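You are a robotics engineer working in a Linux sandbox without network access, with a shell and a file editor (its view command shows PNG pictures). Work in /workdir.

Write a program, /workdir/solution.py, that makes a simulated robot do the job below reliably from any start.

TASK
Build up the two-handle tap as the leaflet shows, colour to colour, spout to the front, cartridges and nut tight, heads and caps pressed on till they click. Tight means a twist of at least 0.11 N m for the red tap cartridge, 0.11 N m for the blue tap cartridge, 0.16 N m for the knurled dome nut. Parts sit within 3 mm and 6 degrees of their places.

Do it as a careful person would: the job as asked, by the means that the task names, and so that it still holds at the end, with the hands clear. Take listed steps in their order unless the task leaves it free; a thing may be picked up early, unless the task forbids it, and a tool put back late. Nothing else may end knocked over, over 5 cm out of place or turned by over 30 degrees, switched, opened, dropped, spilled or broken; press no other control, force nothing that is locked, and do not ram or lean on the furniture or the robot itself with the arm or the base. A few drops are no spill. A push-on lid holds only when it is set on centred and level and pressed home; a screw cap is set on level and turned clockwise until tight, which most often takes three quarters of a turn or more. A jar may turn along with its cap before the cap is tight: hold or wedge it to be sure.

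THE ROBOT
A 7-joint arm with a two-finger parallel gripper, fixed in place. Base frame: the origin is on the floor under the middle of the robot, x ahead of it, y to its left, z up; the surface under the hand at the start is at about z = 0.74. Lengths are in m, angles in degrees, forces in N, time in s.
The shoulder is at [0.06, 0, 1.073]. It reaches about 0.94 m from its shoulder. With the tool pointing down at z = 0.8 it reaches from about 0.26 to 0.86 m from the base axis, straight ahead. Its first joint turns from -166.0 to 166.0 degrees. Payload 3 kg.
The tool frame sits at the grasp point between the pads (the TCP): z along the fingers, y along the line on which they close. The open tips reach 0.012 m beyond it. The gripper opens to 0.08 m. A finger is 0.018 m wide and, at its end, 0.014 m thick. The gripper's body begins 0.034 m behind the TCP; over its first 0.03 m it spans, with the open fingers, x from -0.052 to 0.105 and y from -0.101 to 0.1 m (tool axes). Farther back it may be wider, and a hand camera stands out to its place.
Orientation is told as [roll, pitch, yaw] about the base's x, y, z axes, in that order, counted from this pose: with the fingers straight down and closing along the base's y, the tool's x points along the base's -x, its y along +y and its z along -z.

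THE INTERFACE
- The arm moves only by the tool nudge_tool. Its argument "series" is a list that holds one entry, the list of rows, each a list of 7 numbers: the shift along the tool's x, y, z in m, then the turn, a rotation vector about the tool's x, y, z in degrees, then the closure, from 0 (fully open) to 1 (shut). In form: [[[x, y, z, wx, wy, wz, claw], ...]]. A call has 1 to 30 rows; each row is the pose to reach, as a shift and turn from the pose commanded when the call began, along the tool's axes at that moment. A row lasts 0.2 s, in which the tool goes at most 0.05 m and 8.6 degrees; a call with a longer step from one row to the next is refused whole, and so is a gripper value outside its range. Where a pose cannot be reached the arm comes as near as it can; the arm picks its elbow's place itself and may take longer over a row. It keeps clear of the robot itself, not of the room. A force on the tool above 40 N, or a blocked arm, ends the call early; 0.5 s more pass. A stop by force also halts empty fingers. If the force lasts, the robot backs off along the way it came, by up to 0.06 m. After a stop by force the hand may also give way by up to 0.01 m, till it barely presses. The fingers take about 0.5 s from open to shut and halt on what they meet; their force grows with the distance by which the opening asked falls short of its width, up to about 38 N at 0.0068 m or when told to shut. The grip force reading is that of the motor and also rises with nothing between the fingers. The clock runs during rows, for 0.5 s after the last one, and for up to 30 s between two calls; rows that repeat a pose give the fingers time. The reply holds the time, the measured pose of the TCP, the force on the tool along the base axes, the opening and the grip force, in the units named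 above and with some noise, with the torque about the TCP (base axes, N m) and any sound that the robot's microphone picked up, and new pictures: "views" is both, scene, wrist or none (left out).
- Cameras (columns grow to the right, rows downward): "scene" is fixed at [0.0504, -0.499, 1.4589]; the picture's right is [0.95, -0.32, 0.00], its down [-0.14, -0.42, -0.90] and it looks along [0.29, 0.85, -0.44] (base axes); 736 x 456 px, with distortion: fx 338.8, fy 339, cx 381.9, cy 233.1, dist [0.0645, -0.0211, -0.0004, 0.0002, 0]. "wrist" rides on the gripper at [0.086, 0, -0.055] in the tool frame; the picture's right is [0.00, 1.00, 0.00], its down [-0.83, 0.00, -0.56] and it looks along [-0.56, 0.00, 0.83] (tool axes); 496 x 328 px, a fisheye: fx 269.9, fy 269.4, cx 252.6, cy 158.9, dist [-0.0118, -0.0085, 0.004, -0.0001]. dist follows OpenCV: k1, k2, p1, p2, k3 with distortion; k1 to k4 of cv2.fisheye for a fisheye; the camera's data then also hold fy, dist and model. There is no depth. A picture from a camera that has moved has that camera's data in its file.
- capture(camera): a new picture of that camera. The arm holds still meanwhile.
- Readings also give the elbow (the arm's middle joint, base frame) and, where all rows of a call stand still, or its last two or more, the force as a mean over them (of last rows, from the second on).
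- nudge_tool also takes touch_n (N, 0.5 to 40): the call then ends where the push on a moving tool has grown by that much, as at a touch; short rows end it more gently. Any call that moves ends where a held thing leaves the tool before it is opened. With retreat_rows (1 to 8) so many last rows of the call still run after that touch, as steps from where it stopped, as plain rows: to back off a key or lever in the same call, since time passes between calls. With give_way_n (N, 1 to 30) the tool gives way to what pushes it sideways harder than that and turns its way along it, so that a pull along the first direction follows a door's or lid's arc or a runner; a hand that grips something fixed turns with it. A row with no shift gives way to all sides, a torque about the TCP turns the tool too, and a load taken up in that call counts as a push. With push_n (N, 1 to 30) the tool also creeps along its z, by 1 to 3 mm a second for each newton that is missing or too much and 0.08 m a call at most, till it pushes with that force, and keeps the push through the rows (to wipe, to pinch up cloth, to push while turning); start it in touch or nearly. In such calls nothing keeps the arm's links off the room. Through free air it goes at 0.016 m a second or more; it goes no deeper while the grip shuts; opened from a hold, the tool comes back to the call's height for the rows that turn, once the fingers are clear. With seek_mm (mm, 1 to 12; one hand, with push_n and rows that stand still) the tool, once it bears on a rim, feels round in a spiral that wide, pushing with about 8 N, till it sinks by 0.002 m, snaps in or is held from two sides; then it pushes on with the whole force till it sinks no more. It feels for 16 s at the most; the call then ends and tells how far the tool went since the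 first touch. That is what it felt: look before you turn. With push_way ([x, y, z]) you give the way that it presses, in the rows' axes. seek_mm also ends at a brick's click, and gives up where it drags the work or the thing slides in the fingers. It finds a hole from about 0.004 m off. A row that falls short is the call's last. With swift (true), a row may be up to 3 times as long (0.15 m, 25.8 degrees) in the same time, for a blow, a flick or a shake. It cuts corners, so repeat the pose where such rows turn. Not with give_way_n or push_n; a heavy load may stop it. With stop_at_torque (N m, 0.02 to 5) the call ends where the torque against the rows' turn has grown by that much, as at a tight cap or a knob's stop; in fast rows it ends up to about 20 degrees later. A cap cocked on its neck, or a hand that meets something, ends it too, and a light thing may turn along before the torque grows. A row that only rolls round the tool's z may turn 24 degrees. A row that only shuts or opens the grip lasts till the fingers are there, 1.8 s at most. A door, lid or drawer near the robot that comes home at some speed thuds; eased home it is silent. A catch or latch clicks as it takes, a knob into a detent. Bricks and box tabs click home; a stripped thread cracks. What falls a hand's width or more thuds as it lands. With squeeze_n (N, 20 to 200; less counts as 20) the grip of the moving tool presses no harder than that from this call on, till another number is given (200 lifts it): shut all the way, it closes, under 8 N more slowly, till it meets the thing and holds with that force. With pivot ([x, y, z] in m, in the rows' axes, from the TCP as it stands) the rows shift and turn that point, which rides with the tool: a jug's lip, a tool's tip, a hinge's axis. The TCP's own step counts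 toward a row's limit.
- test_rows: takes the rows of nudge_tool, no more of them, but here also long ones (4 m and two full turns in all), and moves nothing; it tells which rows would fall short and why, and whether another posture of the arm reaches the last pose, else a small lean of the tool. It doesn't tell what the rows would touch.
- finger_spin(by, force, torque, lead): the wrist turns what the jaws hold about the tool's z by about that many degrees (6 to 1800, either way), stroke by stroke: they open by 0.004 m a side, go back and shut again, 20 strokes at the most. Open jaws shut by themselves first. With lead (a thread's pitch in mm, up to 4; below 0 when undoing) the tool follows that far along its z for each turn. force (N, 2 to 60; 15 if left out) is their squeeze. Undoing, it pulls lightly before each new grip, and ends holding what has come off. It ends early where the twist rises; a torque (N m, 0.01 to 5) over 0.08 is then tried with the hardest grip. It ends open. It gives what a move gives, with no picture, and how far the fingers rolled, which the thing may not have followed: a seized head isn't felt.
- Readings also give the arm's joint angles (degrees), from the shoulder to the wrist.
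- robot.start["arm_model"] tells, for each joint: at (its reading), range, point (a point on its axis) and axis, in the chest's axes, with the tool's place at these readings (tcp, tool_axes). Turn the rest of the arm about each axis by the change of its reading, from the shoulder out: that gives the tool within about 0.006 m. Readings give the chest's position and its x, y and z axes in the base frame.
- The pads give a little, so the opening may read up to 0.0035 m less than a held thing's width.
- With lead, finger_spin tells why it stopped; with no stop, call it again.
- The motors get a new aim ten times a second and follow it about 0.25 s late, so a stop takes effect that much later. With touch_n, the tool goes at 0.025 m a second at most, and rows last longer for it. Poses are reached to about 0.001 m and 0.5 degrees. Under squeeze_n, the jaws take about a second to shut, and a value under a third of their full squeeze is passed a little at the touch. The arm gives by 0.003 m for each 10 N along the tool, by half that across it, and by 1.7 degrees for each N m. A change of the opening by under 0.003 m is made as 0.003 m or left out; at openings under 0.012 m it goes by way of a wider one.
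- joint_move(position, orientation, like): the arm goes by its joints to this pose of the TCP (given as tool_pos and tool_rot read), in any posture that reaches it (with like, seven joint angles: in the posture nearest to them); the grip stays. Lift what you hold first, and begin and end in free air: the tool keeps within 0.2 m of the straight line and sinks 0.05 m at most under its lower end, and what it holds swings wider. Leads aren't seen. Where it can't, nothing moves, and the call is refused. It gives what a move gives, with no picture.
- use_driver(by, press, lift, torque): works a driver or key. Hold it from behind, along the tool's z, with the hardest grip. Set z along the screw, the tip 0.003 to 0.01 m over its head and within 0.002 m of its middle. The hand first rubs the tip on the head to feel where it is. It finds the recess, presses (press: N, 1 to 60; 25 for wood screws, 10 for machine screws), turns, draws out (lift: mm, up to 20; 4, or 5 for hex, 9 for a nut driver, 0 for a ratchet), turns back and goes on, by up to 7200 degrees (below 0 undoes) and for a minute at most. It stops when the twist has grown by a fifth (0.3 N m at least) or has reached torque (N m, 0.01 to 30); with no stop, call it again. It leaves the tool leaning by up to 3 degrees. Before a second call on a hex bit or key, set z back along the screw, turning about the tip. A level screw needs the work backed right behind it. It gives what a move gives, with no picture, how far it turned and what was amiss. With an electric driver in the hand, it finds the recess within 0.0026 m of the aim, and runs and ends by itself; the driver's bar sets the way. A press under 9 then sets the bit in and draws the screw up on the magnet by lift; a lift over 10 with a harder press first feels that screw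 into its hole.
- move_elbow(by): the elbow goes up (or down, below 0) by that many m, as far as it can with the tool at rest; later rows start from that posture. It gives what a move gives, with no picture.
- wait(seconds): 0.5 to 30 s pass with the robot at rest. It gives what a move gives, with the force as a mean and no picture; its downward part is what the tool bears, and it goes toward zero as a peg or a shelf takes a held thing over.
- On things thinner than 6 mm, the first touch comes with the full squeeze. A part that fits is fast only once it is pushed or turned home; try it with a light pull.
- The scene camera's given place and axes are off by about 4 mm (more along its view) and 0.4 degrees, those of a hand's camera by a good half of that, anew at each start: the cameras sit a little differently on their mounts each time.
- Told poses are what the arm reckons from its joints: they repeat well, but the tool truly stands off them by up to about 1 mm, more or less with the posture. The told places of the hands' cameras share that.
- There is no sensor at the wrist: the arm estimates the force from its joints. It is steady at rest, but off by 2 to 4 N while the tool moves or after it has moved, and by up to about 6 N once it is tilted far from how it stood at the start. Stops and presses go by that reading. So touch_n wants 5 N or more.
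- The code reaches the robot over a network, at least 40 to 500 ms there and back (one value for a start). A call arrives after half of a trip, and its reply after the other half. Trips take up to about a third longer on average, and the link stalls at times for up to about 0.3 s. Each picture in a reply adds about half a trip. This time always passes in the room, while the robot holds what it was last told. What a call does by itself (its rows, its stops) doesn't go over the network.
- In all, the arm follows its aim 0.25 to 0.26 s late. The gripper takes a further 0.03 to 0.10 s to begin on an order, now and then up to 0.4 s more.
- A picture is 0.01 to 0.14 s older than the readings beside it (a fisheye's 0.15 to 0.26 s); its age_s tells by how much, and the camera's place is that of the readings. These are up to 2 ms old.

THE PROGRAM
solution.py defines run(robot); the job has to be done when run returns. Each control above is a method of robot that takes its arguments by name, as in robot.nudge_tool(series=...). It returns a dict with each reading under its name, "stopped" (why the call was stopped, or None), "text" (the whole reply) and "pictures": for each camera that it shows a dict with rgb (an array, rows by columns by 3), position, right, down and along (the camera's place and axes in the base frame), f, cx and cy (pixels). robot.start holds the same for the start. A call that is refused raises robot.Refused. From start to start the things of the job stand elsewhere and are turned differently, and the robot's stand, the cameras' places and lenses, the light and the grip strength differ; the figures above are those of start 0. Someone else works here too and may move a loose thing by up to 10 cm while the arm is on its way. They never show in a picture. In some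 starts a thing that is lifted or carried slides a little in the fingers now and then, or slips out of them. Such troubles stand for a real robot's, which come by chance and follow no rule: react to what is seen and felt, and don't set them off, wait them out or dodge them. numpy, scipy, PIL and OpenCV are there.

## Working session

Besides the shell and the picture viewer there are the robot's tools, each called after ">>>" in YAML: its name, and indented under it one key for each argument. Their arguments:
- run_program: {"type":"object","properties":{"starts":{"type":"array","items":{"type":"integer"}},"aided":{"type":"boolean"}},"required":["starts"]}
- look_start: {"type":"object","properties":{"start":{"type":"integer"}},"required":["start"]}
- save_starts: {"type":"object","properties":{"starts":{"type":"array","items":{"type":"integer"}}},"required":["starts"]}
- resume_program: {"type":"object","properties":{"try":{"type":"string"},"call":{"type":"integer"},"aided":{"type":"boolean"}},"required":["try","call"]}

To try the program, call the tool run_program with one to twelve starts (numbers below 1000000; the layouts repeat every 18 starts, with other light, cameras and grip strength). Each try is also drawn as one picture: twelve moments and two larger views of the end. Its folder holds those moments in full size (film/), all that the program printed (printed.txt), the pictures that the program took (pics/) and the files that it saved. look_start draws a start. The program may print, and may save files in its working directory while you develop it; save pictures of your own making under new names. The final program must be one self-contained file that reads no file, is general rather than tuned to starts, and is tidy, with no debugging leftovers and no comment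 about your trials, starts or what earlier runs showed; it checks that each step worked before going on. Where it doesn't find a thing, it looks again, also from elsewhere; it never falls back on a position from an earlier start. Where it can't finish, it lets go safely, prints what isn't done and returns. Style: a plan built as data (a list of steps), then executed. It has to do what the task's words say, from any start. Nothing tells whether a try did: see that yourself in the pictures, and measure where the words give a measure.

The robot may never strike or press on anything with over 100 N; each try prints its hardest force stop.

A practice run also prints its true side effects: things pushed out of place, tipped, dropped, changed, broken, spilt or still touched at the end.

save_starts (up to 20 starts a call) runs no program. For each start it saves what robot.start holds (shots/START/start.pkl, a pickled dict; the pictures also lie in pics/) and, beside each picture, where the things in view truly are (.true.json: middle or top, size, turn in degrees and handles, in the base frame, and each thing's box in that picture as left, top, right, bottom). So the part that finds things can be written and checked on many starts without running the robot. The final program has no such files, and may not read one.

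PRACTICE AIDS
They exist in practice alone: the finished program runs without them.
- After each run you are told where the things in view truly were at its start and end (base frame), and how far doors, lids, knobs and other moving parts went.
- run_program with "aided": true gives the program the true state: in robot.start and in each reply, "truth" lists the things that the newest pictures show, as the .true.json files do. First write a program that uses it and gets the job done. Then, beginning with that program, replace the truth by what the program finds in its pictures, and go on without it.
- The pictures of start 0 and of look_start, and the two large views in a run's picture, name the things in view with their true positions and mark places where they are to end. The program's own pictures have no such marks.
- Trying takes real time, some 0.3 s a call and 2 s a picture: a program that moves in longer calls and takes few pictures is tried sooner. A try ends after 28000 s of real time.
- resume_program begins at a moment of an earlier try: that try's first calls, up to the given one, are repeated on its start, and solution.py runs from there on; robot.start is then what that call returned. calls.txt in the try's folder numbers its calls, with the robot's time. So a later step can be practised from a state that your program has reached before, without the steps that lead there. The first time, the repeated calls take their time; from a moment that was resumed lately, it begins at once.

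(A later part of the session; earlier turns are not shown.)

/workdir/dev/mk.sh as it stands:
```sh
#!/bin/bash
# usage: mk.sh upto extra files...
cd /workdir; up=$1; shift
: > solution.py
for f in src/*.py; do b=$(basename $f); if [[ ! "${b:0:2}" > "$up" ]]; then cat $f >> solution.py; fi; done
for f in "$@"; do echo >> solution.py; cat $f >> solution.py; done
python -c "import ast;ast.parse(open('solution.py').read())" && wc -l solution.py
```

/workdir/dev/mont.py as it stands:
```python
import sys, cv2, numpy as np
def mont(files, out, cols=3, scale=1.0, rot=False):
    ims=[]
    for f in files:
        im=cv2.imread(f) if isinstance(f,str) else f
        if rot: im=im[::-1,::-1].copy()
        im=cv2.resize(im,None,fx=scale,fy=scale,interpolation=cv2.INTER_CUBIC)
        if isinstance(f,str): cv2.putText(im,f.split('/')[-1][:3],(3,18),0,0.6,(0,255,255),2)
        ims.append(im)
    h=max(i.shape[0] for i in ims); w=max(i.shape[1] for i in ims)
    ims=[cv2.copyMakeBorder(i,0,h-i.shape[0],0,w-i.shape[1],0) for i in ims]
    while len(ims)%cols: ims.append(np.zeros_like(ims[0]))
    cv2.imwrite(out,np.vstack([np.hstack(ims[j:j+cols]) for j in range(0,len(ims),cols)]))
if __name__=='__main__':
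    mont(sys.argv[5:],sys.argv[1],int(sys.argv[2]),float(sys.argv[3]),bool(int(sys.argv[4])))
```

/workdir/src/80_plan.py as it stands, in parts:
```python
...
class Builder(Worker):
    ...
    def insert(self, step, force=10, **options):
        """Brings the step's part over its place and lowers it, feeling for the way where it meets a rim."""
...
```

```bash
cd /workdir; cat src/65_grips.py
```

```text
# ---------------------------------------------------------------- grips

class Handle:
    """A round stretch of a thing that the pads can pinch. They keep beyond its start, by one of the slides.

    A rough handle holds the thing well enough to move it, but not to fit it.
    """

    def __init__(self, start, end, width, slides=(0,), rough=False, cost=0):
        self.points = line(start, end, 0.5) * MM
        self.axis = unit(np.subtract(end, start))
        self.width, self.slides, self.rough, self.cost = width * MM, np.array(slides) * MM, rough, cost

    def tools(self, pose):
        """Places and axes of the tool round the handle, and the points that the pads should cover."""
        points, axis = pose.at(self.points), pose.R @ self.axis
        level = unit(np.cross(axis, Z if abs(axis[2]) < 0.999 else pose.p - SHOULDER))
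        spin, pitch, slide = combinations(np.radians(range(0, 360, 10)), np.radians(range(-180, 180, 5)), self.slides)
        y = level * np.cos(spin) + np.cross(axis, level) * np.sin(spin)
        z = np.cross(y, axis) * np.sin(pitch) - axis * np.cos(pitch)
        p = points[0] + axis * (slide + 12 * MM * abs(np.cos(pitch)) + 9.5 * MM * abs(np.sin(pitch)))
        return p, np.stack([np.cross(y, z), y, z], -1), points


class Ends:
    """The two ends of a slim thing that lies; pinching them gets it out of a slot."""

    rough, cost = True, 1

    def __init__(self, length, width):
        self.length, self.width = length * MM, width * MM

    def tools(self, pose):
        tip, along = pose.at(self.length * Z), unit(pose.axis * [1, 1, 0]) * (abs(pose.axis[2]) < 0.5)
        way, skew, pitch, aside = combinations([-1, 1], [-0.12, 0, 0.12], np.radians(range(-30, 31, 5)), range(-6, 7, 3))
        along = unit(along + skew * np.cross(along, Z))
        y, across = along * way, np.cross(along, Z)
        z = across * np.sin(pitch) - Z * np.cos(pitch)
        p = tip - along * (self.width / 2 - MM) + across * aside * MM
        return p, np.stack([np.cross(y, z), y, z], -1), line(tip - 2 * MM * Z, tip + 4 * MM * Z, 0.5 * MM)


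def combinations(*ranges):
    return [column.reshape(-1, 1) for column in np.meshgrid(*ranges)]


def waist(low, high, width, **options):
    return Handle((0, 0, low), (0, 0, high), width, **options)


HANDLES = {BASE_RING: [waist(1.5, 6.5, 50)], GLIDE_RING: [waist(1.5, 5, 36)], SHROUD: [waist(11, 19, 41)],
           NUT: [waist(2.5, 14, 36)],
           SPOUT: [waist(18, 39, 36), waist(29, 39, 36, cost=3), Handle(*SPOUT_PATH[1:3], 17, range(0, 81, 16), True),
                   Handle(*SPOUT_PATH[2:4], 17, rough=True)]}
for hue in ("red", "blue"):
    HANDLES.update({HEAD[hue]: [waist(7, 25, 44)], CAP[hue]: [waist(7.7, 12.8, 22)],
                    CARTRIDGE[hue]: [waist(18, 29.5, 21, slides=(0, 2, 4)), waist(31, 40, 14.2, slides=(0, 2), rough=True),
                                     waist(12, 1, 18.6, rough=True), Ends(53.5, 55.5)]})
BALANCE = {SPOUT: np.array([72, 0, 38]) * MM}
TABLE_ROOM = 0.7 * MM

Grip = namedtuple("Grip", "cost tool handle opening")
Goal = namedtuple("Goal", "cost pose")
Swing = namedtuple("Swing", "grip pivot arc pivots sweep")


def grips(thing, handles, spare, floor):
    """The ways to hold a thing where it lies, with the jaws wider than it by spare; the cheapest first."""
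    found = []
    for handle in handles:
        p, R, points = handle.tools(thing.pose)
        p, R, back = np.repeat(p, 2, 0), np.repeat(R, 2, 0), np.tile([0, 3 * MM], len(p))
        y, opening = R[..., 1], handle.width + spare
        lowest = p[:, 2] + (R[:, 2] @ hand_hull(opening).corners.T).min(1)
        up = unit(Z - y * y[:, 2:])
        p = p + up * (back + np.maximum(TABLE_ROOM + floor - lowest, 0) / (up[:, 2] + 1e-6))[:, None]
        cost = strain(p, R) + 2 * abs(y[:, 2]) + 0.2 * back / MM
        p, R, cost = (a[cost < np.inf] for a in (p, R, cost))
        on_pad = (points - p[:, None]) @ R / MM
        depth = np.minimum(9.5 - abs(on_pad[..., 0]), 8.75 - abs(on_pad[..., 2] - 3.25))
        bite = 0.5 * ramp(depth, 0, 3).sum(1)
        lever = np.linalg.norm((p - thing.pose.at(BALANCE.get(thing.kind, thing.kind.middle)))[:, :2], axis=1)
        cost = cost + handle.cost + 3 / (bite + 0.1) + handle.rough * (1 + lever / 0.025)
        found += [Grip(cost[k], Pose(p[k], R[k]), handle, opening) for k in np.flatnonzero(bite > 0.8)]
    return sorted(found, key=lambda grip: grip.cost)


def off(tool, by=0.025):
    """The pose from which the open fingers slide straight onto their place."""
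    return tool.shifted(by * unit(Z - tool.R[:, 1] * tool.R[2, 1]))


def access(tool, opening, obstacles, own):
    """The cost of coming down to a tool pose round a thing with the skin own; infinite if it is barred."""
    least = Obstacles.FAR
    for pose in (tool, off(tool, 0.012), *(off(tool).raised(z) for z in (0, 0.025, 0.05, 0.09))):
        least = min(least, obstacles.hand_gap(pose, opening))
        if least < 0 or hand_hull(opening).gap(pose, own, 0.0) < 0 or not reachable(pose):
            return np.inf
    return 2 * ramp(least, 6 * MM, 0) + 0.5 * ramp(least, 15 * MM, 0) + obstacles.qualms(tool)


def transfers(thing, goals, obstacles, rough=False):
    """Pairs of a grip and a goal with which the hand can move the thing there, the cheapest first."""
    handles = [handle for handle in HANDLES[thing.kind] if rough or not handle.rough]
    options = [grip._replace(cost=grip.cost + extra) for spare, extra in ((10 * MM, 0), (5 * MM, 1))
               for grip in grips(thing, handles, spare, obstacles.floor)]
    if not goals or not options:
        return
    goal_costs = np.array([goal.cost for goal in goals])
    goal_p, goal_R = np.array([goal.pose.p for goal in goals]), np.array([goal.pose.R for goal in goals])
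    skin, tie, known = thing.skin, itertools.count(), {}
    queue = [(grip.cost, next(tie), grip, None, None) for grip in options]
    heapq.heapify(queue)
    while queue:
        cost, _, grip, choices, goal = heapq.heappop(queue)
        held = thing.pose.inverse() @ grip.tool
        if goal:
            yield cost, grip, goal
        elif choices is None:
            p, R = goal_p + goal_R @ held.p, goal_R @ held.R
            costs = goal_costs + strain(p, R)
            costs[p[:, 2] + (R[:, 2] @ hand_hull(grip.opening).corners.T).min(1) < obstacles.floor] = np.inf
            if costs.min() < np.inf:
                closed = hand_hull(grip.handle.width + 2 * MM).gap(grip.tool, skin, 0.0) >= 0
                costs += cost + (access(grip.tool, grip.opening, obstacles, skin) if closed else np.inf)
                choices = [(costs[k], goals[k]) for k in np.argsort(costs)[:60] if costs[k] < np.inf]
        else:
            (_, goal), *choices = choices
            tool = goal.pose @ held
            key = grip.handle, *np.rint([*tool.p * 2000, *tool.R.ravel() * 50])
            if key not in known:
                known[key] = access(tool, grip.handle.width + 6 * MM, obstacles, goal.pose.at(thing.kind.shape.skin))
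            cost += known[key]
            if cost < np.inf:
                heapq.heappush(queue, (cost, next(tie), grip, None, goal))
        if choices:
            heapq.heappush(queue, (choices[0][0], next(tie), grip, choices, None))


def spots(scene, thing, attitude, obstacles, count=3):
    """Goals on free and handy parts of the table for a thing with these axes, turned any way."""
    kind, ground = thing.kind, cKDTree(obstacles.points[::3, :2])
    places = scene.tap.at(patch(np.arange(-0.36, 0.37, 0.02), np.arange(-0.24, 0.05, 0.02), 0))
    handy = (abs(np.linalg.norm((places - SHOULDER)[:, :2], axis=1) - 0.58) / 0.15
             + np.linalg.norm(places - thing.middle, axis=1))
    stands, goals = kind.round and abs(attitude[2, 2]) > 0.99, []
    for yaw in range(0, 360, 10 if stands else 30):
        R = turn(Z, yaw) @ attitude
        skin = (kind.shape.skin - kind.middle) @ R.T
        if not goals or not stands:
            outline = places[:, None] + skin[cv2.convexHull(np.float32(skin[:, :2]), returnPoints=False)[::2, 0]]
            outline = np.concatenate([outline, (outline + np.roll(outline, 1, 1)) / 2, places[:, None]], 1)
            room = ground.query(outline[..., :2], distance_upper_bound=0.08)[0].min(1)
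            inside = np.min([(outline - point) @ normal for point, normal in scene.sides], (0, 2))
            costs = handy + 4 * ramp(np.minimum(room, inside + 0.02), 0.06, 0.015)
            best = []
            for k in np.argsort(costs):
                if min(room[k], inside[k]) > 0.015 and all(np.linalg.norm(places[k] - places[j]) > 0.07 for j in best):
                    best.append(k)
        goals += [Goal(costs[k], Pose(places[k] - R @ kind.middle - Z * skin[:, 2].min(), R)) for k in best[:count]]
    return goals


def ease(thing, goals, obstacles):
    """The cost of the best way to fit a thing at one of the goals."""
    return next(transfers(thing, goals, obstacles), [np.inf])[0]


def tipped(tool, pivot, degrees):
    """The tool pose turned about the line on which the fingers close, through a point in the tool's frame."""
    return tool.turned(turn(tool.R[:, 1], degrees), tool.at(pivot))


def over_table(tool, floor, opening=0.04):
    return tool.raised(max(0, floor + TABLE_ROOM - tool.at(hand_hull(opening).corners)[:, 2].min()))


def swings(thing, obstacles):
    """Ways to turn a toppled round thing toward upright where it lies, the cheapest first.

    The pads take it with their corners, so that it can be made to pivot between them.
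    """
    kind, handle, tilt, floor = thing.kind, HANDLES[thing.kind][0], angle_between(thing.pose.axis, Z), obstacles.floor
    inverted, pivots = tilt > 135, tilt > 115 and kind not in CAP.values()
    point = thing.pose.at(Z * (3 * MM if pivots else handle.points[0 if inverted else -5, 2]))
    if np.linalg.norm((obstacles.points - point)[:, :2], axis=1).min() < kind.size + 8 * MM:
        return
    options, opening = [], handle.width + 10 * MM
    for first, end in ((-36, 50), (-30, 50), (-22, 50), (50, -36), (44, -36), (36, -36)):
        arc, pivot = np.clip(end - first, -tilt, tilt), np.array([-5 * np.sign(first), 0, 8.5]) * MM
        if abs(arc) < (80 if inverted else min(tilt - 22, 80)):
            continue
        for yaw in range(0, 360, 10) if inverted else [heading(-arc * thing.pose.axis)]:
            tool = Pose(point - hand(yaw, first) @ pivot, hand(yaw, first))
            low = tool.raised(floor + kind.shape.pieces[0].radius - point[2] - 3 * MM * pivots)
            sweep = [tipped(low, pivot, arc * t) for t in (1, 0.8, 0.6, 0.4, 0.15)]
            sweep = sweep if pivots else [over_table(pose, floor) for pose in sweep]
            cost = sum(strain(pose.p, pose.R) for pose in (tool, sweep[0])) - abs(arc) / 10
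            if over_table(tool, floor).p[2] < tool.p[2] + 1.2 * MM and cost < np.inf:
                options.append(Swing(Grip(cost, over_table(tool, floor), handle, opening), pivot, arc, pivots, sweep))
    for option in sorted(options, key=lambda option: option.grip.cost):
        if (all(obstacles.hand_gap(pose, opening) > 0 for pose in option.sweep)
                and access(option.grip.tool, opening, obstacles, thing.skin) < 4):
            yield option


def fingertips(thing, way, obstacles):
    """Tool poses from which the shut fingers can move a thing that way, with their costs; the cheapest first.

    They press on top of an upright thing, on a ring's leading rim, and stand behind any other thing.
    """
    skin, corners, options = thing.skin, hand_hull(0.0).corners, []
    if thing.level:
        rim = thing.kind.shape.pieces[0].radius - 5 * MM if thing.kind in (BASE_RING, GLIDE_RING) else 0
        points, own = [[*(thing.middle + rim * way)[:2], skin[:, 2].max() - 4 * MM]], skin[:0]
    else:
        rear = np.array([*skin[np.argmin(skin @ way), :2], obstacles.floor + 1.5 * MM])
        points, own = [rear + aside * MM * np.cross(Z, way) for aside in (0, 3, -3, 6, -6, 9, -9)], skin
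    for yaw, pitch, roll in itertools.product(range(0, 360, 15 if thing.level else 90), (0, 10, -10, -20, -30, -42, -55),
                                              (0, 18, -18, 30, -30, 40, -40) if thing.level else [0]):
        R = hand(heading(way) + yaw, pitch, roll)
        tips = corners[corners[:, 2] > -7 * MM] @ R.T
        toe = tips[tips[:, 2] < tips[:, 2].min() + MM].mean(0)
        toe += way * (not thing.level) * (np.max((tips - toe) @ way) + 3 * MM)
        options += [(strain(point - toe, R) + abs(roll) / 20 + k / 3, Pose(point - toe, R)) for k, point in enumerate(points)]
    for cost, tool in sorted(options, key=lambda option: option[0]):
        cost += access(tool, 0.0, obstacles, own) if cost < np.inf else 0
        if cost < np.inf:
            yield cost, tool


def shoves(thing, obstacles):
    """Ways to slide a thing over the table with the shut fingers: (cost, first tool pose, shift)."""
    skin, near = thing.skin[::2], cKDTree(obstacles.points)
    tight = min(near.query(skin)[0].min(), 3 * MM) - MM
    for bearing in range(0, 360, 15 if thing.level else 5):
        way = turn(Z, bearing) @ X
        starts = functools.cache(lambda: list(itertools.islice(fingertips(thing, way, obstacles), 25)))
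        for length in (0.025, 0.045, 0.07, 0.1):
            path = np.linspace(0, length, 8)[:, None] * way
            swept = skin + path[:, None]
            if near.query(swept)[0].min() < tight or np.min(swept[-1] @ obstacles.normals.T - obstacles.offsets) < 0:
                break
            for cost, tool in starts():
                if all(obstacles.hand_gap(tool.shifted(shift), 0.0) >= 0 for shift in path) and reachable(tool.shifted(path[-1])):
                    yield cost + length / 0.02 + 3 * (1 - abs(thing.pose.axis @ way)), tool, way * length
                    break
```

```bash
cd /workdir; dev/mk.sh 99; python -m pyflakes solution.py 2>&1 | head
```

```text
2003 solution.py
python3.13: No module named pyflakes
```

>>> run_program:
  starts: [27,28]

```text
start 27: the program ran to its end; ended at 1779 s after 1259 calls; force stops 0; side effects: none; picture: runs/047_start27/film.png
truly, at the start (base frame, m): base ring middle [0.114, 0.662, 0.744], turned 121.0 degrees; valve shroud middle [0.103, 0.4, 0.756], turned -104.0 degrees; base ring middle [0.074, 0.508, 0.744], turned -149.0 degrees; valve shroud middle [0.191, 0.478, 0.756], turned -11.0 degrees; glide ring middle [0.414, 0.439, 0.742], turned 171.0 degrees; glide ring middle [0.516, 0.404, 0.742], turned 10.0 degrees; swivel spout middle [0.665, 0.502, 0.794], turned -10.0 degrees; red tap cartridge middle [0.215, 0.571, 0.77], turned 2.0 degrees; red tap head middle [0.356, 0.363, 0.754], turned 15.0 degrees; red index cap middle [0.297, 0.468, 0.747], turned 130.0 degrees; blue tap cartridge middle [0.155, 0.569, 0.77], turned 2.0 degrees; blue tap head middle [0.279, 0.392, 0.754], turned 11.0 degrees; blue index cap middle [0.352, 0.459, 0.747], turned -14.0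 degrees; knurled dome nut middle [0.48, 0.464, 0.752], turned -96.0 degrees
truly, at the end (base frame, m): 
Setback: the hand was stopped in flight or lost its load.
Setback: the dome nut is not where it was.
Setback: the hand was stopped in flight or lost its load.
Setback: the fingers missed the dome nut.
Setback: the dome nut can't be gripped where it lies.
Setback: the dome nut can't be gripped where it lies.
Setback: the dome nut can't be gripped where it lies.
Setback: the dome nut can't be gripped where it lies.
Setback: the dome nut can't be gripped where it lies.
Setback: the dome nut can't be gripped where it lies.
Giving up, as a step went wrong 7 times. Not done:
  screw on: dome nut
  square spout: spout
  click on: red head
  click on: blue head
  click on: red cap
  click on: blue cap

start 28: the program ran to its end; ended at 1331 s after 925 calls; force stops 0; side effects: none; picture: runs/047_start28/film.png
truly, at the start (base frame, m): base ring middle [0.123, 0.55, 0.744], turned 33.0 degrees; valve shroud middle [0.038, 0.791, 0.756], turned -91.0 degrees; base ring middle [0.094, 0.448, 0.744], turned 73.0 degrees; valve shroud middle [0.027, 0.569, 0.756], turned 152.0 degrees; glide ring middle [0.181, 0.462, 0.742], turned -15.0 degrees; glide ring middle [0.52, 0.511, 0.742], turned -90.0 degrees; swivel spout middle [0.636, 0.662, 0.794], turned 10.0 degrees; red tap cartridge middle [0.18, 0.631, 0.75], turned -90.0 degrees; red tap head middle [0.316, 0.421, 0.754], turned 11.0 degrees; red index cap middle [0.186, 0.548, 0.747], turned 174.0 degrees; blue tap cartridge middle [0.043, 0.646, 0.77], turned -5.0 degrees; blue tap head middle [0.244, 0.445, 0.754], turned -1.0 degrees; blue index cap middle [0.301, 0.527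, 0.747], turned 13.0 degrees; knurled dome nut middle [0.41, 0.518, 0.752], turned 61.0 degrees; tap leaflet middle [0.35, 0.789, 0.873], turned 0.0 degrees
truly, at the end (base frame, m): base ring middle [0.44, 0.626, 0.788], turned -48.0 degrees; valve shroud middle [0.44, 0.626, 0.808], turned 168.0 degrees; base ring middle [0.26, 0.625, 0.788], turned 92.0 degrees; valve shroud middle [0.26, 0.625, 0.808], turned 102.0 degrees; glide ring middle [0.35, 0.625, 0.832], turned -87.0 degrees; glide ring middle [0.35, 0.625, 0.787], turned -80.0 degrees; swivel spout middle [0.35, 0.545, 0.828], turned 0.0 degrees; red tap head middle [0.26, 0.625, 0.84], turned -49.0 degrees; red index cap middle [0.26, 0.625, 0.855], turned -165.0 degrees; blue tap head middle [0.44, 0.625, 0.84], turned 29.0 degrees; blue index cap middle [0.44, 0.625, 0.855], turned -6.0 degrees; knurled dome nut middle [0.35, 0.625, 0.846], turned 21.0 degrees; tap leaflet middle [0.35, 0.789, 0.873], turned 0.0 degrees; valve block middle [0.073, 0.644, 0.748], turned -5.0 degrees; green teat cover middle [-0.05, 0.42, 0.762], turned 0.0 degrees; vent tube middle [-0.057, 0.592, 0.784], turned 0.0 degrees
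Setback: the red head is not where it was.
The tap is built up.
```

```bash
cd /workdir; ls runs/047_start27 runs/047_start27/pics | head -30; ls runs/047_start27/pics | wc -l; tail -5 runs/047_start27/calls.txt; cat runs/047_start27/printed.txt | tail -30
```

```text
runs/047_start27:
calls.txt
film
film.png
pics
printed.txt
solution.py

runs/047_start27/pics:
000_scene.json
000_scene.png
000_wrist.json
000_wrist.png
003_wrist.json
003_wrist.png
007_wrist.json
007_wrist.png
012_wrist.json
012_wrist.png
017_wrist.json
017_wrist.png
021_wrist.json
021_wrist.png
026_wrist.json
026_wrist.png
032_wrist.json
032_wrist.png
036_wrist.json
036_wrist.png
041_wrist.json
454
1255 1769.4 s test_rows
1256 1774.4 s nudge_tool
1257 1776.3 s nudge_tool
1258 1776.6 s test_rows
1259 1779.2 s nudge_tool
Setback: the hand was stopped in flight or lost its load.
Setback: the dome nut is not where it was.
Setback: the hand was stopped in flight or lost its load.
Setback: the fingers missed the dome nut.
Setback: the dome nut can't be gripped where it lies.
Setback: the dome nut can't be gripped where it lies.
Setback: the dome nut can't be gripped where it lies.
Setback: the dome nut can't be gripped where it lies.
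Setback: the dome nut can't be gripped where it lies.
Setback: the dome nut can't be gripped where it lies.
Giving up, as a step went wrong 7 times. Not done:
  screw on: dome nut
  square spout: spout
  click on: red head
  click on: blue head
  click on: red cap
  click on: blue cap
```

View /workdir/runs/047_start27/film.png

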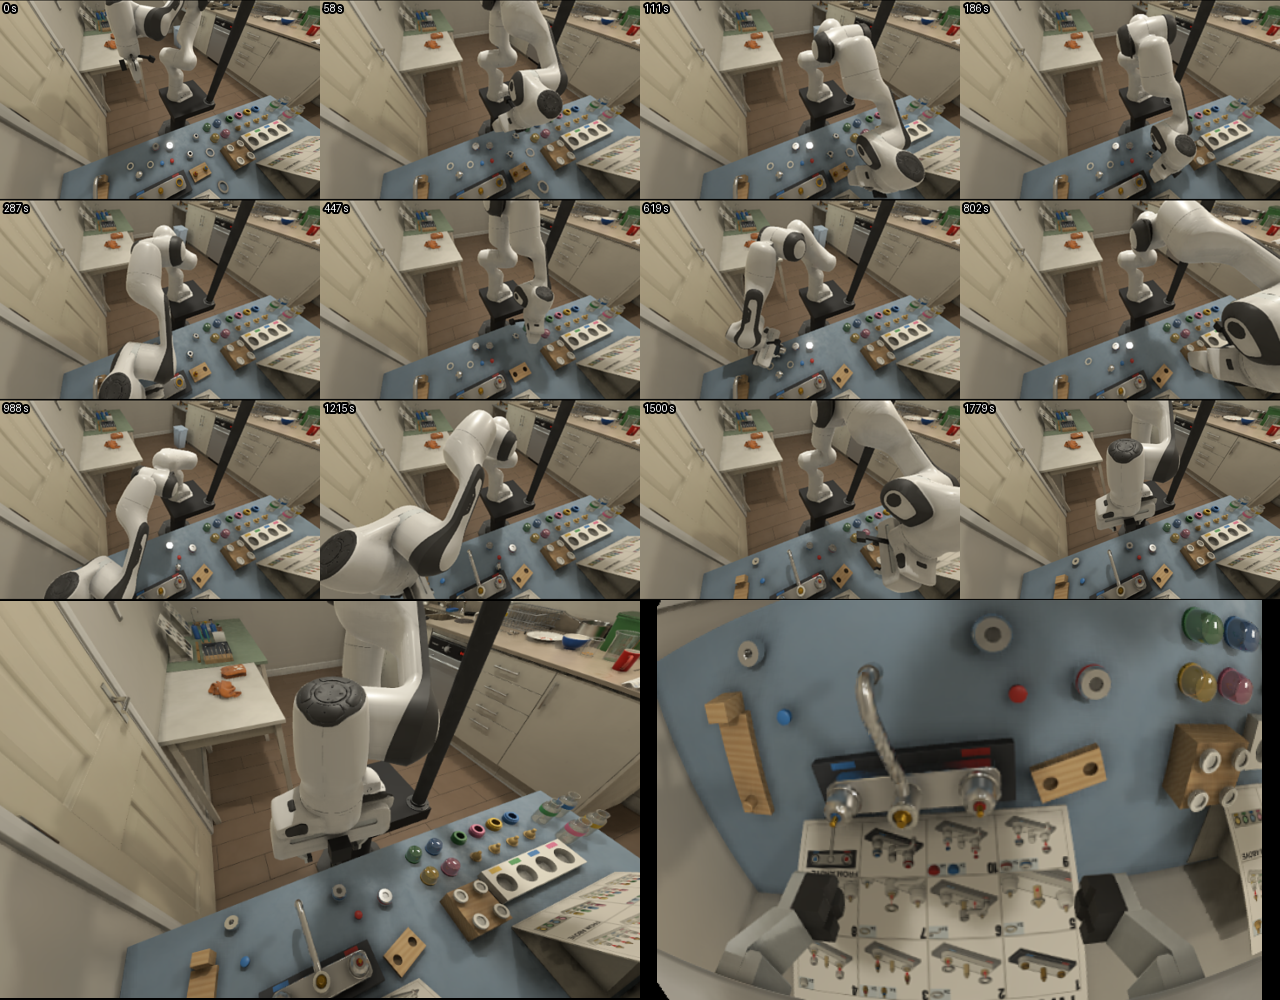

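```bash
cd /workdir; ls runs/047_start27/pics/*.png | xargs -n1 basename | sed 's/_wrist.png//' | sort -n | tr '\n' ' '; cat runs/047_start27/pics/003_wrist.json; cat dev/v1.py dev/dv.py dev/state.py dev/res.sh
```

```text
000 000_scene.png 003 007 012 017 021 026 032 036 041 046 050 055 060 064 069 074 078 088 092 107 113 116 137 143 146 214 217 287 290 308 314 317 332 336 340 344 348 352 356 361 365 369 373 377 382 386 390 395 398 414 418 423 427 432 435 454 458 462 467 472 475 490 495 498 512 518 521 538 541 548 552 556 560 564 568 572 576 581 585 589 594 597 612 616 620 624 628 632 636 640 644 648 653 661 664 681 684 699 703 707 713 729 742 745 758 762 766 770 774 779 783 794 798 802 806 810 814 818 822 826 830 834 839 843 847 851 855 859 863 867 874 879 883 887 891 895 899 903 907 911 915 922 926 930 934 939 943 947 951 956 959 971 975 979 984 996 1000 1004 1008 1013 1016 1032 1036 1040 1044 1054 1058 1062 1066 1070 1074 1078 1083 1087 1091 1095 1102 1106 1110 1114 1124 1128 1132 1136 1140 1144 1148 1153 1157 1161 1165 1169 1173 1177 1181 1191 1195 1199 1203 1207 1211 1215 1219 1223 1227 1232 1236 1240 1244 1248 1258 1262 1266 1270 1274 1278 1282 1286 1290 1294 1298 1306 1310 1314 1318 {"position": [0.3985, 0.4087, 1.0373], "right": [-1.0, -0.006, 0.0003], "down": [-0.0049, 0.8268, 0.5624], "along": [-0.0036, 0.5624, -0.8268], "f": 269.9, "cx": 252.6, "cy": 158.9, "fy": 269.4, "dist": [-0.0118, -0.0085, 0.004, -0.0001], "model": "fisheye", "age_s": 0.167}from dv import *
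load_src()
rec=loadrun(sys.argv[1]); ims=[]
for j in map(int,sys.argv[2:]):
    im=rec['pics'][j][1]['pictures']['wrist']['rgb'][:,:,::-1]; im=np.clip(im*1.3,0,255).astype(np.uint8).copy(); cv2.putText(im,str(j),(5,22),0,0.8,(0,255,255),2); ims.append(im)
mont(ims,'dev/m.png',3)
import pickle,glob,sys,time,json,os
sys.path.insert(0,'/workdir/dev')
from mont import mont
def load_src(upto='99'):
    g=sys._getframe(1).f_globals
    for f in sorted(glob.glob('/workdir/src/*.py')):
        if os.path.basename(f)[:2]<=upto: exec(compile(open(f).read(),f,'exec'),g)
    exec(HELP,g)
HELP='''
DEBUG=[]
def rot_of(rpy): return Rotation.from_euler('xyz', rpy, degrees=True).as_matrix() @ np.diag([-1.0,1,-1])
def mkview(r,cam=None): return View(r['pictures']['wrist'],cam or Camera(),Pose(r['tool_pos'],rot_of(r['tool_rot'])),r['gripper_width'])
def overlay(view,items,half=None,size=420,gain=1.5,centre=None):
    px=[view.project(p.at(s.edges(view,p)[0])) for s,p in items]
    allp=np.concatenate(px) if px else np.array([centre])
    c=(allp.min(0)+allp.max(0))/2 if centre is None else np.array(centre); half=half or (allp.max(0)-allp.min(0)).max()*0.6+6
    k=size/(2*half); M=np.array([[k,0,size/2-k*c[0]],[0,k,size/2-k*c[1]]])
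    im=cv2.warpAffine(np.clip(view.rgb[:,:,::-1]*gain,0,255).astype(np.uint8),M,(size,size),flags=cv2.INTER_CUBIC)
    for q,col in zip(px,itertools.cycle([(0,255,0),(255,0,255),(0,255,255)])):
        for p in q@M[:,:2].T+M[:,2]: cv2.circle(im,(int(p[0]*16),int(p[1]*16)),16,col,-1,cv2.LINE_AA,4)
    return im
'''
HELP+='''
def getdata(st):
    d=pickle.load(open(f'/workdir/data/{st}.pkl','rb')); m=Camera(Pose(*d['mount']),d.get('tint',(-0.1,0.04)))
    return Pose(*d['tap']),[mkview(r,m) for r in d['replies']],d['truth']
def ortho(tap,V,z=0.01,step=0.002,u=(-0.55,0.52),v=(-0.32,0.3)):
    U,W=np.meshgrid(np.arange(*u,step),np.arange(v[1],v[0],-step)); P=tap.at(np.stack([U,W,z+0*U],-1))
    acc=0;ws=0
    for view in V:
        px=view.project(P); d=view.pose.p-P; w=(d[...,2]/np.linalg.norm(d,axis=-1))**24*(sample(view.layer('free'),px)>0.99)+1e-12
        acc=acc+w[...,None]*sample(view.rgb.astype(np.float32),px); ws=ws+w
    return np.clip(acc/ws[...,None]*1.2,0,255).astype(np.uint8)[...,::-1].copy()
'''
HELP+='''
def getscene(st):
    tap,V,T=getdata(st); d=pickle.load(open(f'/workdir/data/scene{st}.pkl','rb'))
    sc=Scene(tap)
    for k in ('corners','sides','walls','clutter'): setattr(sc,k,d[k])
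    K={k.name:k for k in KINDS+[LEAFLET]}; th=[Thing(K[n],Pose(p,R)) for n,p,R in d['things']]
    sc.leaflet=[t for t in th if t.kind is LEAFLET]; sc.things=[t for t in th if t.kind is not LEAFLET]
    return sc,V,T
TNAME={'shroud':'valve shroud','dome nut':'knurled dome nut','spout':'swivel spout','leaflet':'tap leaflet'}
for h in ('red','blue'): TNAME.update({f'{h} head':f'{h} tap head',f'{h} cap':f'{h} index cap',f'{h} cartridge':f'{h} tap cartridge'})
np.set_printoptions(precision=2,suppress=True,linewidth=200)
'''
HELP+='''
class FakeRobot:
    class Refused(Exception): pass
    def __init__(s,start): s.start=start
    def test_rows(s,**k): return {'text':'ok'}
def loadrun(run):
    return pickle.load(open(f'/workdir/runs/{run}/rec.pkl','rb'))
def worker_at(rec,k):
    e=rec['dump'][k]; d=e[4]
    w=Builder(FakeRobot(rec['pics'][e[2]-1][1] if e[2] else rec['start']))
    sc=w.scene=Scene(Pose(*d['tap'])); w.arm.camera=Camera(Pose(*d['mount']),d['tint'])
    for k in ('corners','sides','walls','clutter'): setattr(sc,k,d[k])
    K={k.name:k for k in KINDS+[LEAFLET]}; th=[]
    for n,p,R,loose in d['things']:
        th.append(Thing(K[n],Pose(p,R))); th[-1].loose=loose
    sc.leaflet=[t for t in th if t.kind is LEAFLET]; sc.things=[t for t in th if t.kind is not LEAFLET]
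    sc.falls={K[n]:p for n,p in d.get('falls',{}).items()}
    w.load=th[d['load']] if d['load'] is not None else None; w.hold=Pose(*d['hold']) if d['hold'] else None; w.arm.opening=d['opening']
    return w
'''
# usage: state.py run call  -> writes dev/_state.py with restore(builder)
import sys,pickle,base64,zlib
run,call=sys.argv[1],int(sys.argv[2])
D=pickle.load(open(f'/workdir/runs/{run}/rec.pkl','rb'))['dump']
e=[d for d in D if d[1]<=call][-1]; print('state from',e[0],e[1],e[3])
open('/workdir/dev/_state.py','w').write('''
def restore(w):
    import pickle,base64,zlib
    d=pickle.loads(zlib.decompress(base64.b64decode(%r)))
    sc=w.scene=Scene(Pose(*d['tap'])); w.arm.camera=Camera(Pose(*d['mount']),d['tint'])
    for k in ('corners','sides','walls','clutter'): setattr(sc,k,d[k])
    K={k.name:k for k in KINDS+[LEAFLET]}; th=[]
    for n,p,R,loose in d['things']:
        th.append(Thing(K[n],Pose(p,R))); th[-1].loose=loose
    sc.leaflet=[t for t in th if t.kind is LEAFLET]; sc.things=[t for t in th if t.kind is not LEAFLET]
    sc.falls={K[n]:p for n,p in d.get('falls',{}).items()}
    w.load=th[d['load']] if d['load'] is not None else None; w.hold=Pose(*d['hold']) if d['hold'] else None; w.arm.opening=d['opening']; w.surveys=1; w.fitted={PLAN[i]:th[k] for i,k in d.get('fitted',{}).items()}
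    return w
def truth(w,*names):
    r=w.arm.robot.capture(camera="wrist")
    tr=r["truth"]; tr=tr["things"] if isinstance(tr,dict) else tr
    for t in tr:
        if any(n in t["name"] for n in names): print("  TRUE",t["name"],w.scene.tap.local(np.array(t["centre"]))*1e3,"foot",round((t["foot_top_z"][0]-0.74)*1e3,1),"yaw",t["yaw"],"tilt",t["tilt"])
def say(w,name):
    a=w.arm; foot=((a.tool@w.hold).p if w.load else a.tool.p)
    print(name,'at',w.scene.tap.local(foot)*1e3,'F',a.force,'T',a.torque,'w',a.width,'|',(a.stopped or '')[:150],'snaps',a.snaps)
'''%base64.b64encode(zlib.compress(pickle.dumps(e[4]))).decode())
#!/bin/bash
# usage: res.sh run call firststep laststep
cd /workdir; python dev/state.py $1 $2
cat > dev/_res.py <<F
def run(robot):
    b=restore(Builder(robot))
    for step in PLAN[$3:$4]:
        b.carry_out(step)
F
dev/mk.sh 99 dev/hook.py dev/_state.py dev/_res.py dev/rec.py
```

```bash
cd /workdir; cat > dev/v2.py <<'E'
import sys,cv2,numpy as np
sys.path.insert(0,'/workdir/dev')
from mont import mont
ims=[]
for j in sys.argv[2:]:
    im=cv2.imread(f'/workdir/runs/{sys.argv[1]}/pics/{int(j):03d}_wrist.png'); im=np.clip(im*1.3,0,255).astype(np.uint8).copy(); cv2.putText(im,str(j),(5,22),0,0.8,(0,255,255),2); ims.append(im)
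mont(ims,'/workdir/dev/m.png',3)
E
python dev/v2.py 047_start27 729 742 745 758 762 766 774 779 783 847 851 855
```

```text
(no output)
```

View /workdir/dev/m.png

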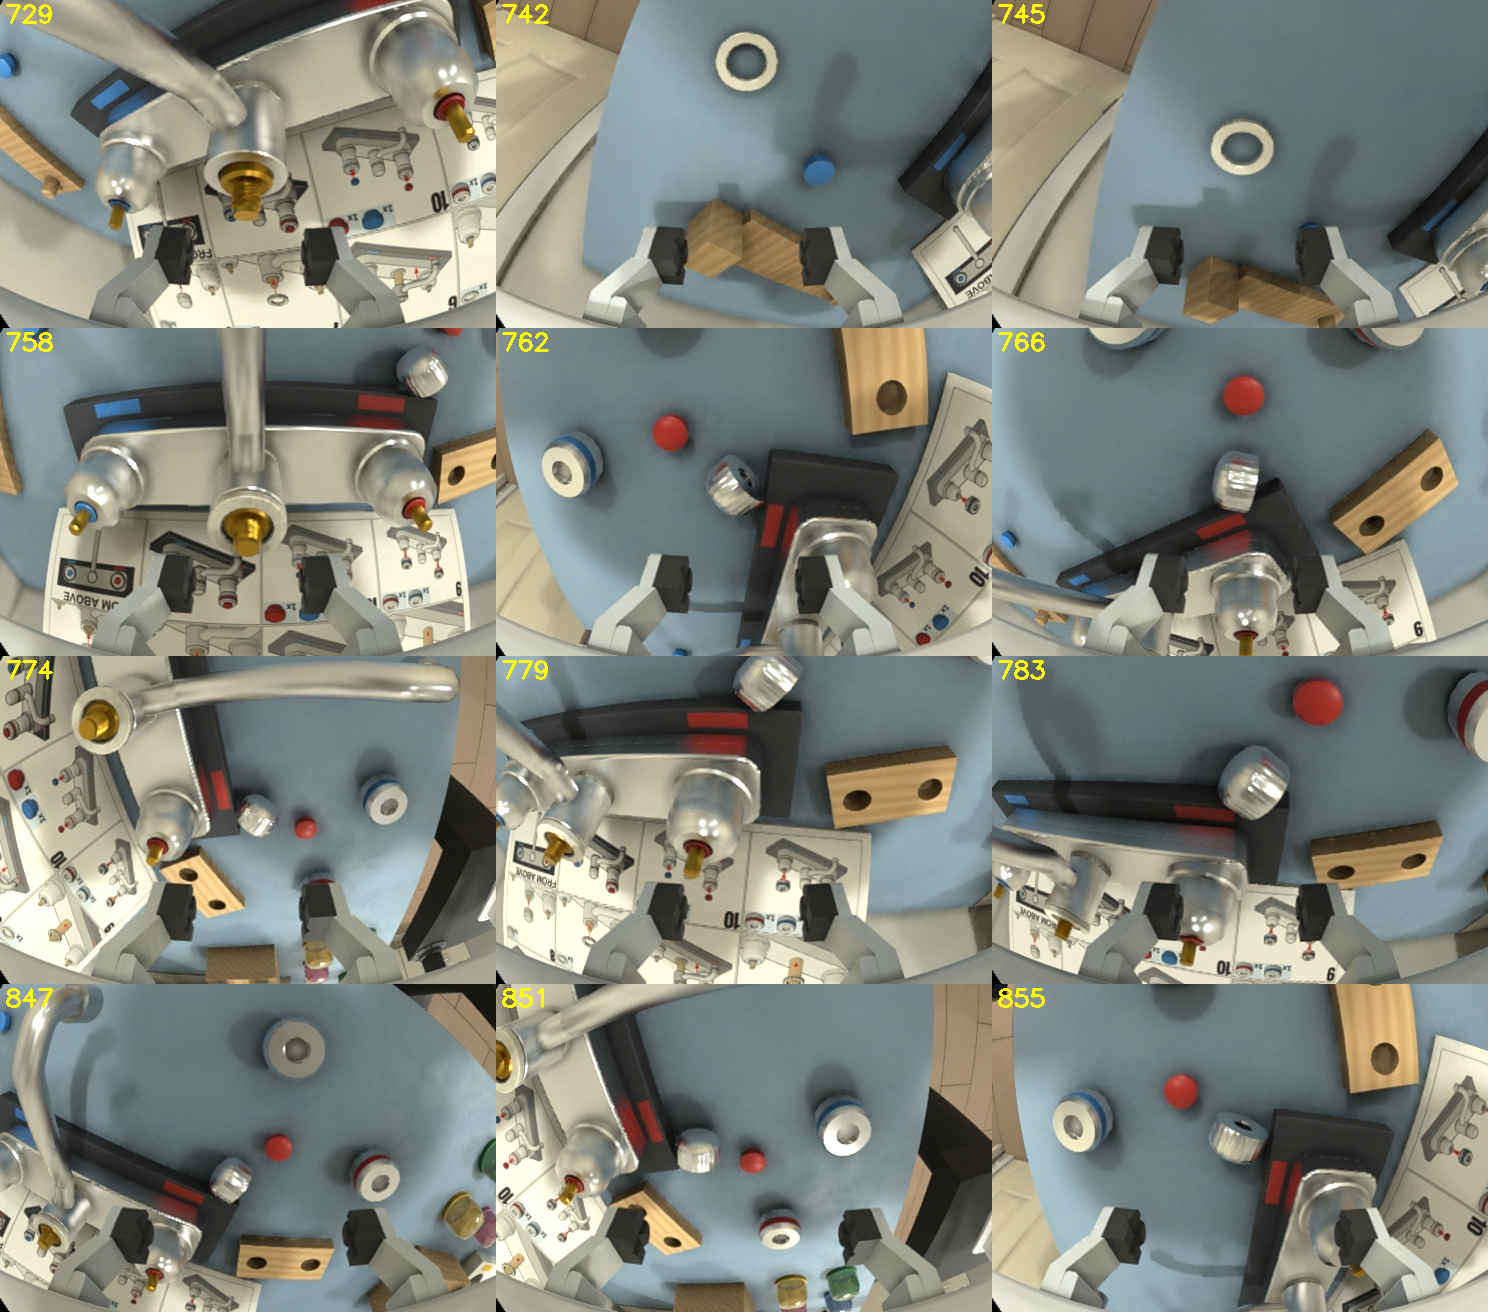

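```bash
cd /workdir; python dev/v2.py 047_start27 859 874 879 922 926 943 956 959 971 979 996 1004 1013 1016 1032 1036 1040 1044
```

```text
(no output)
```

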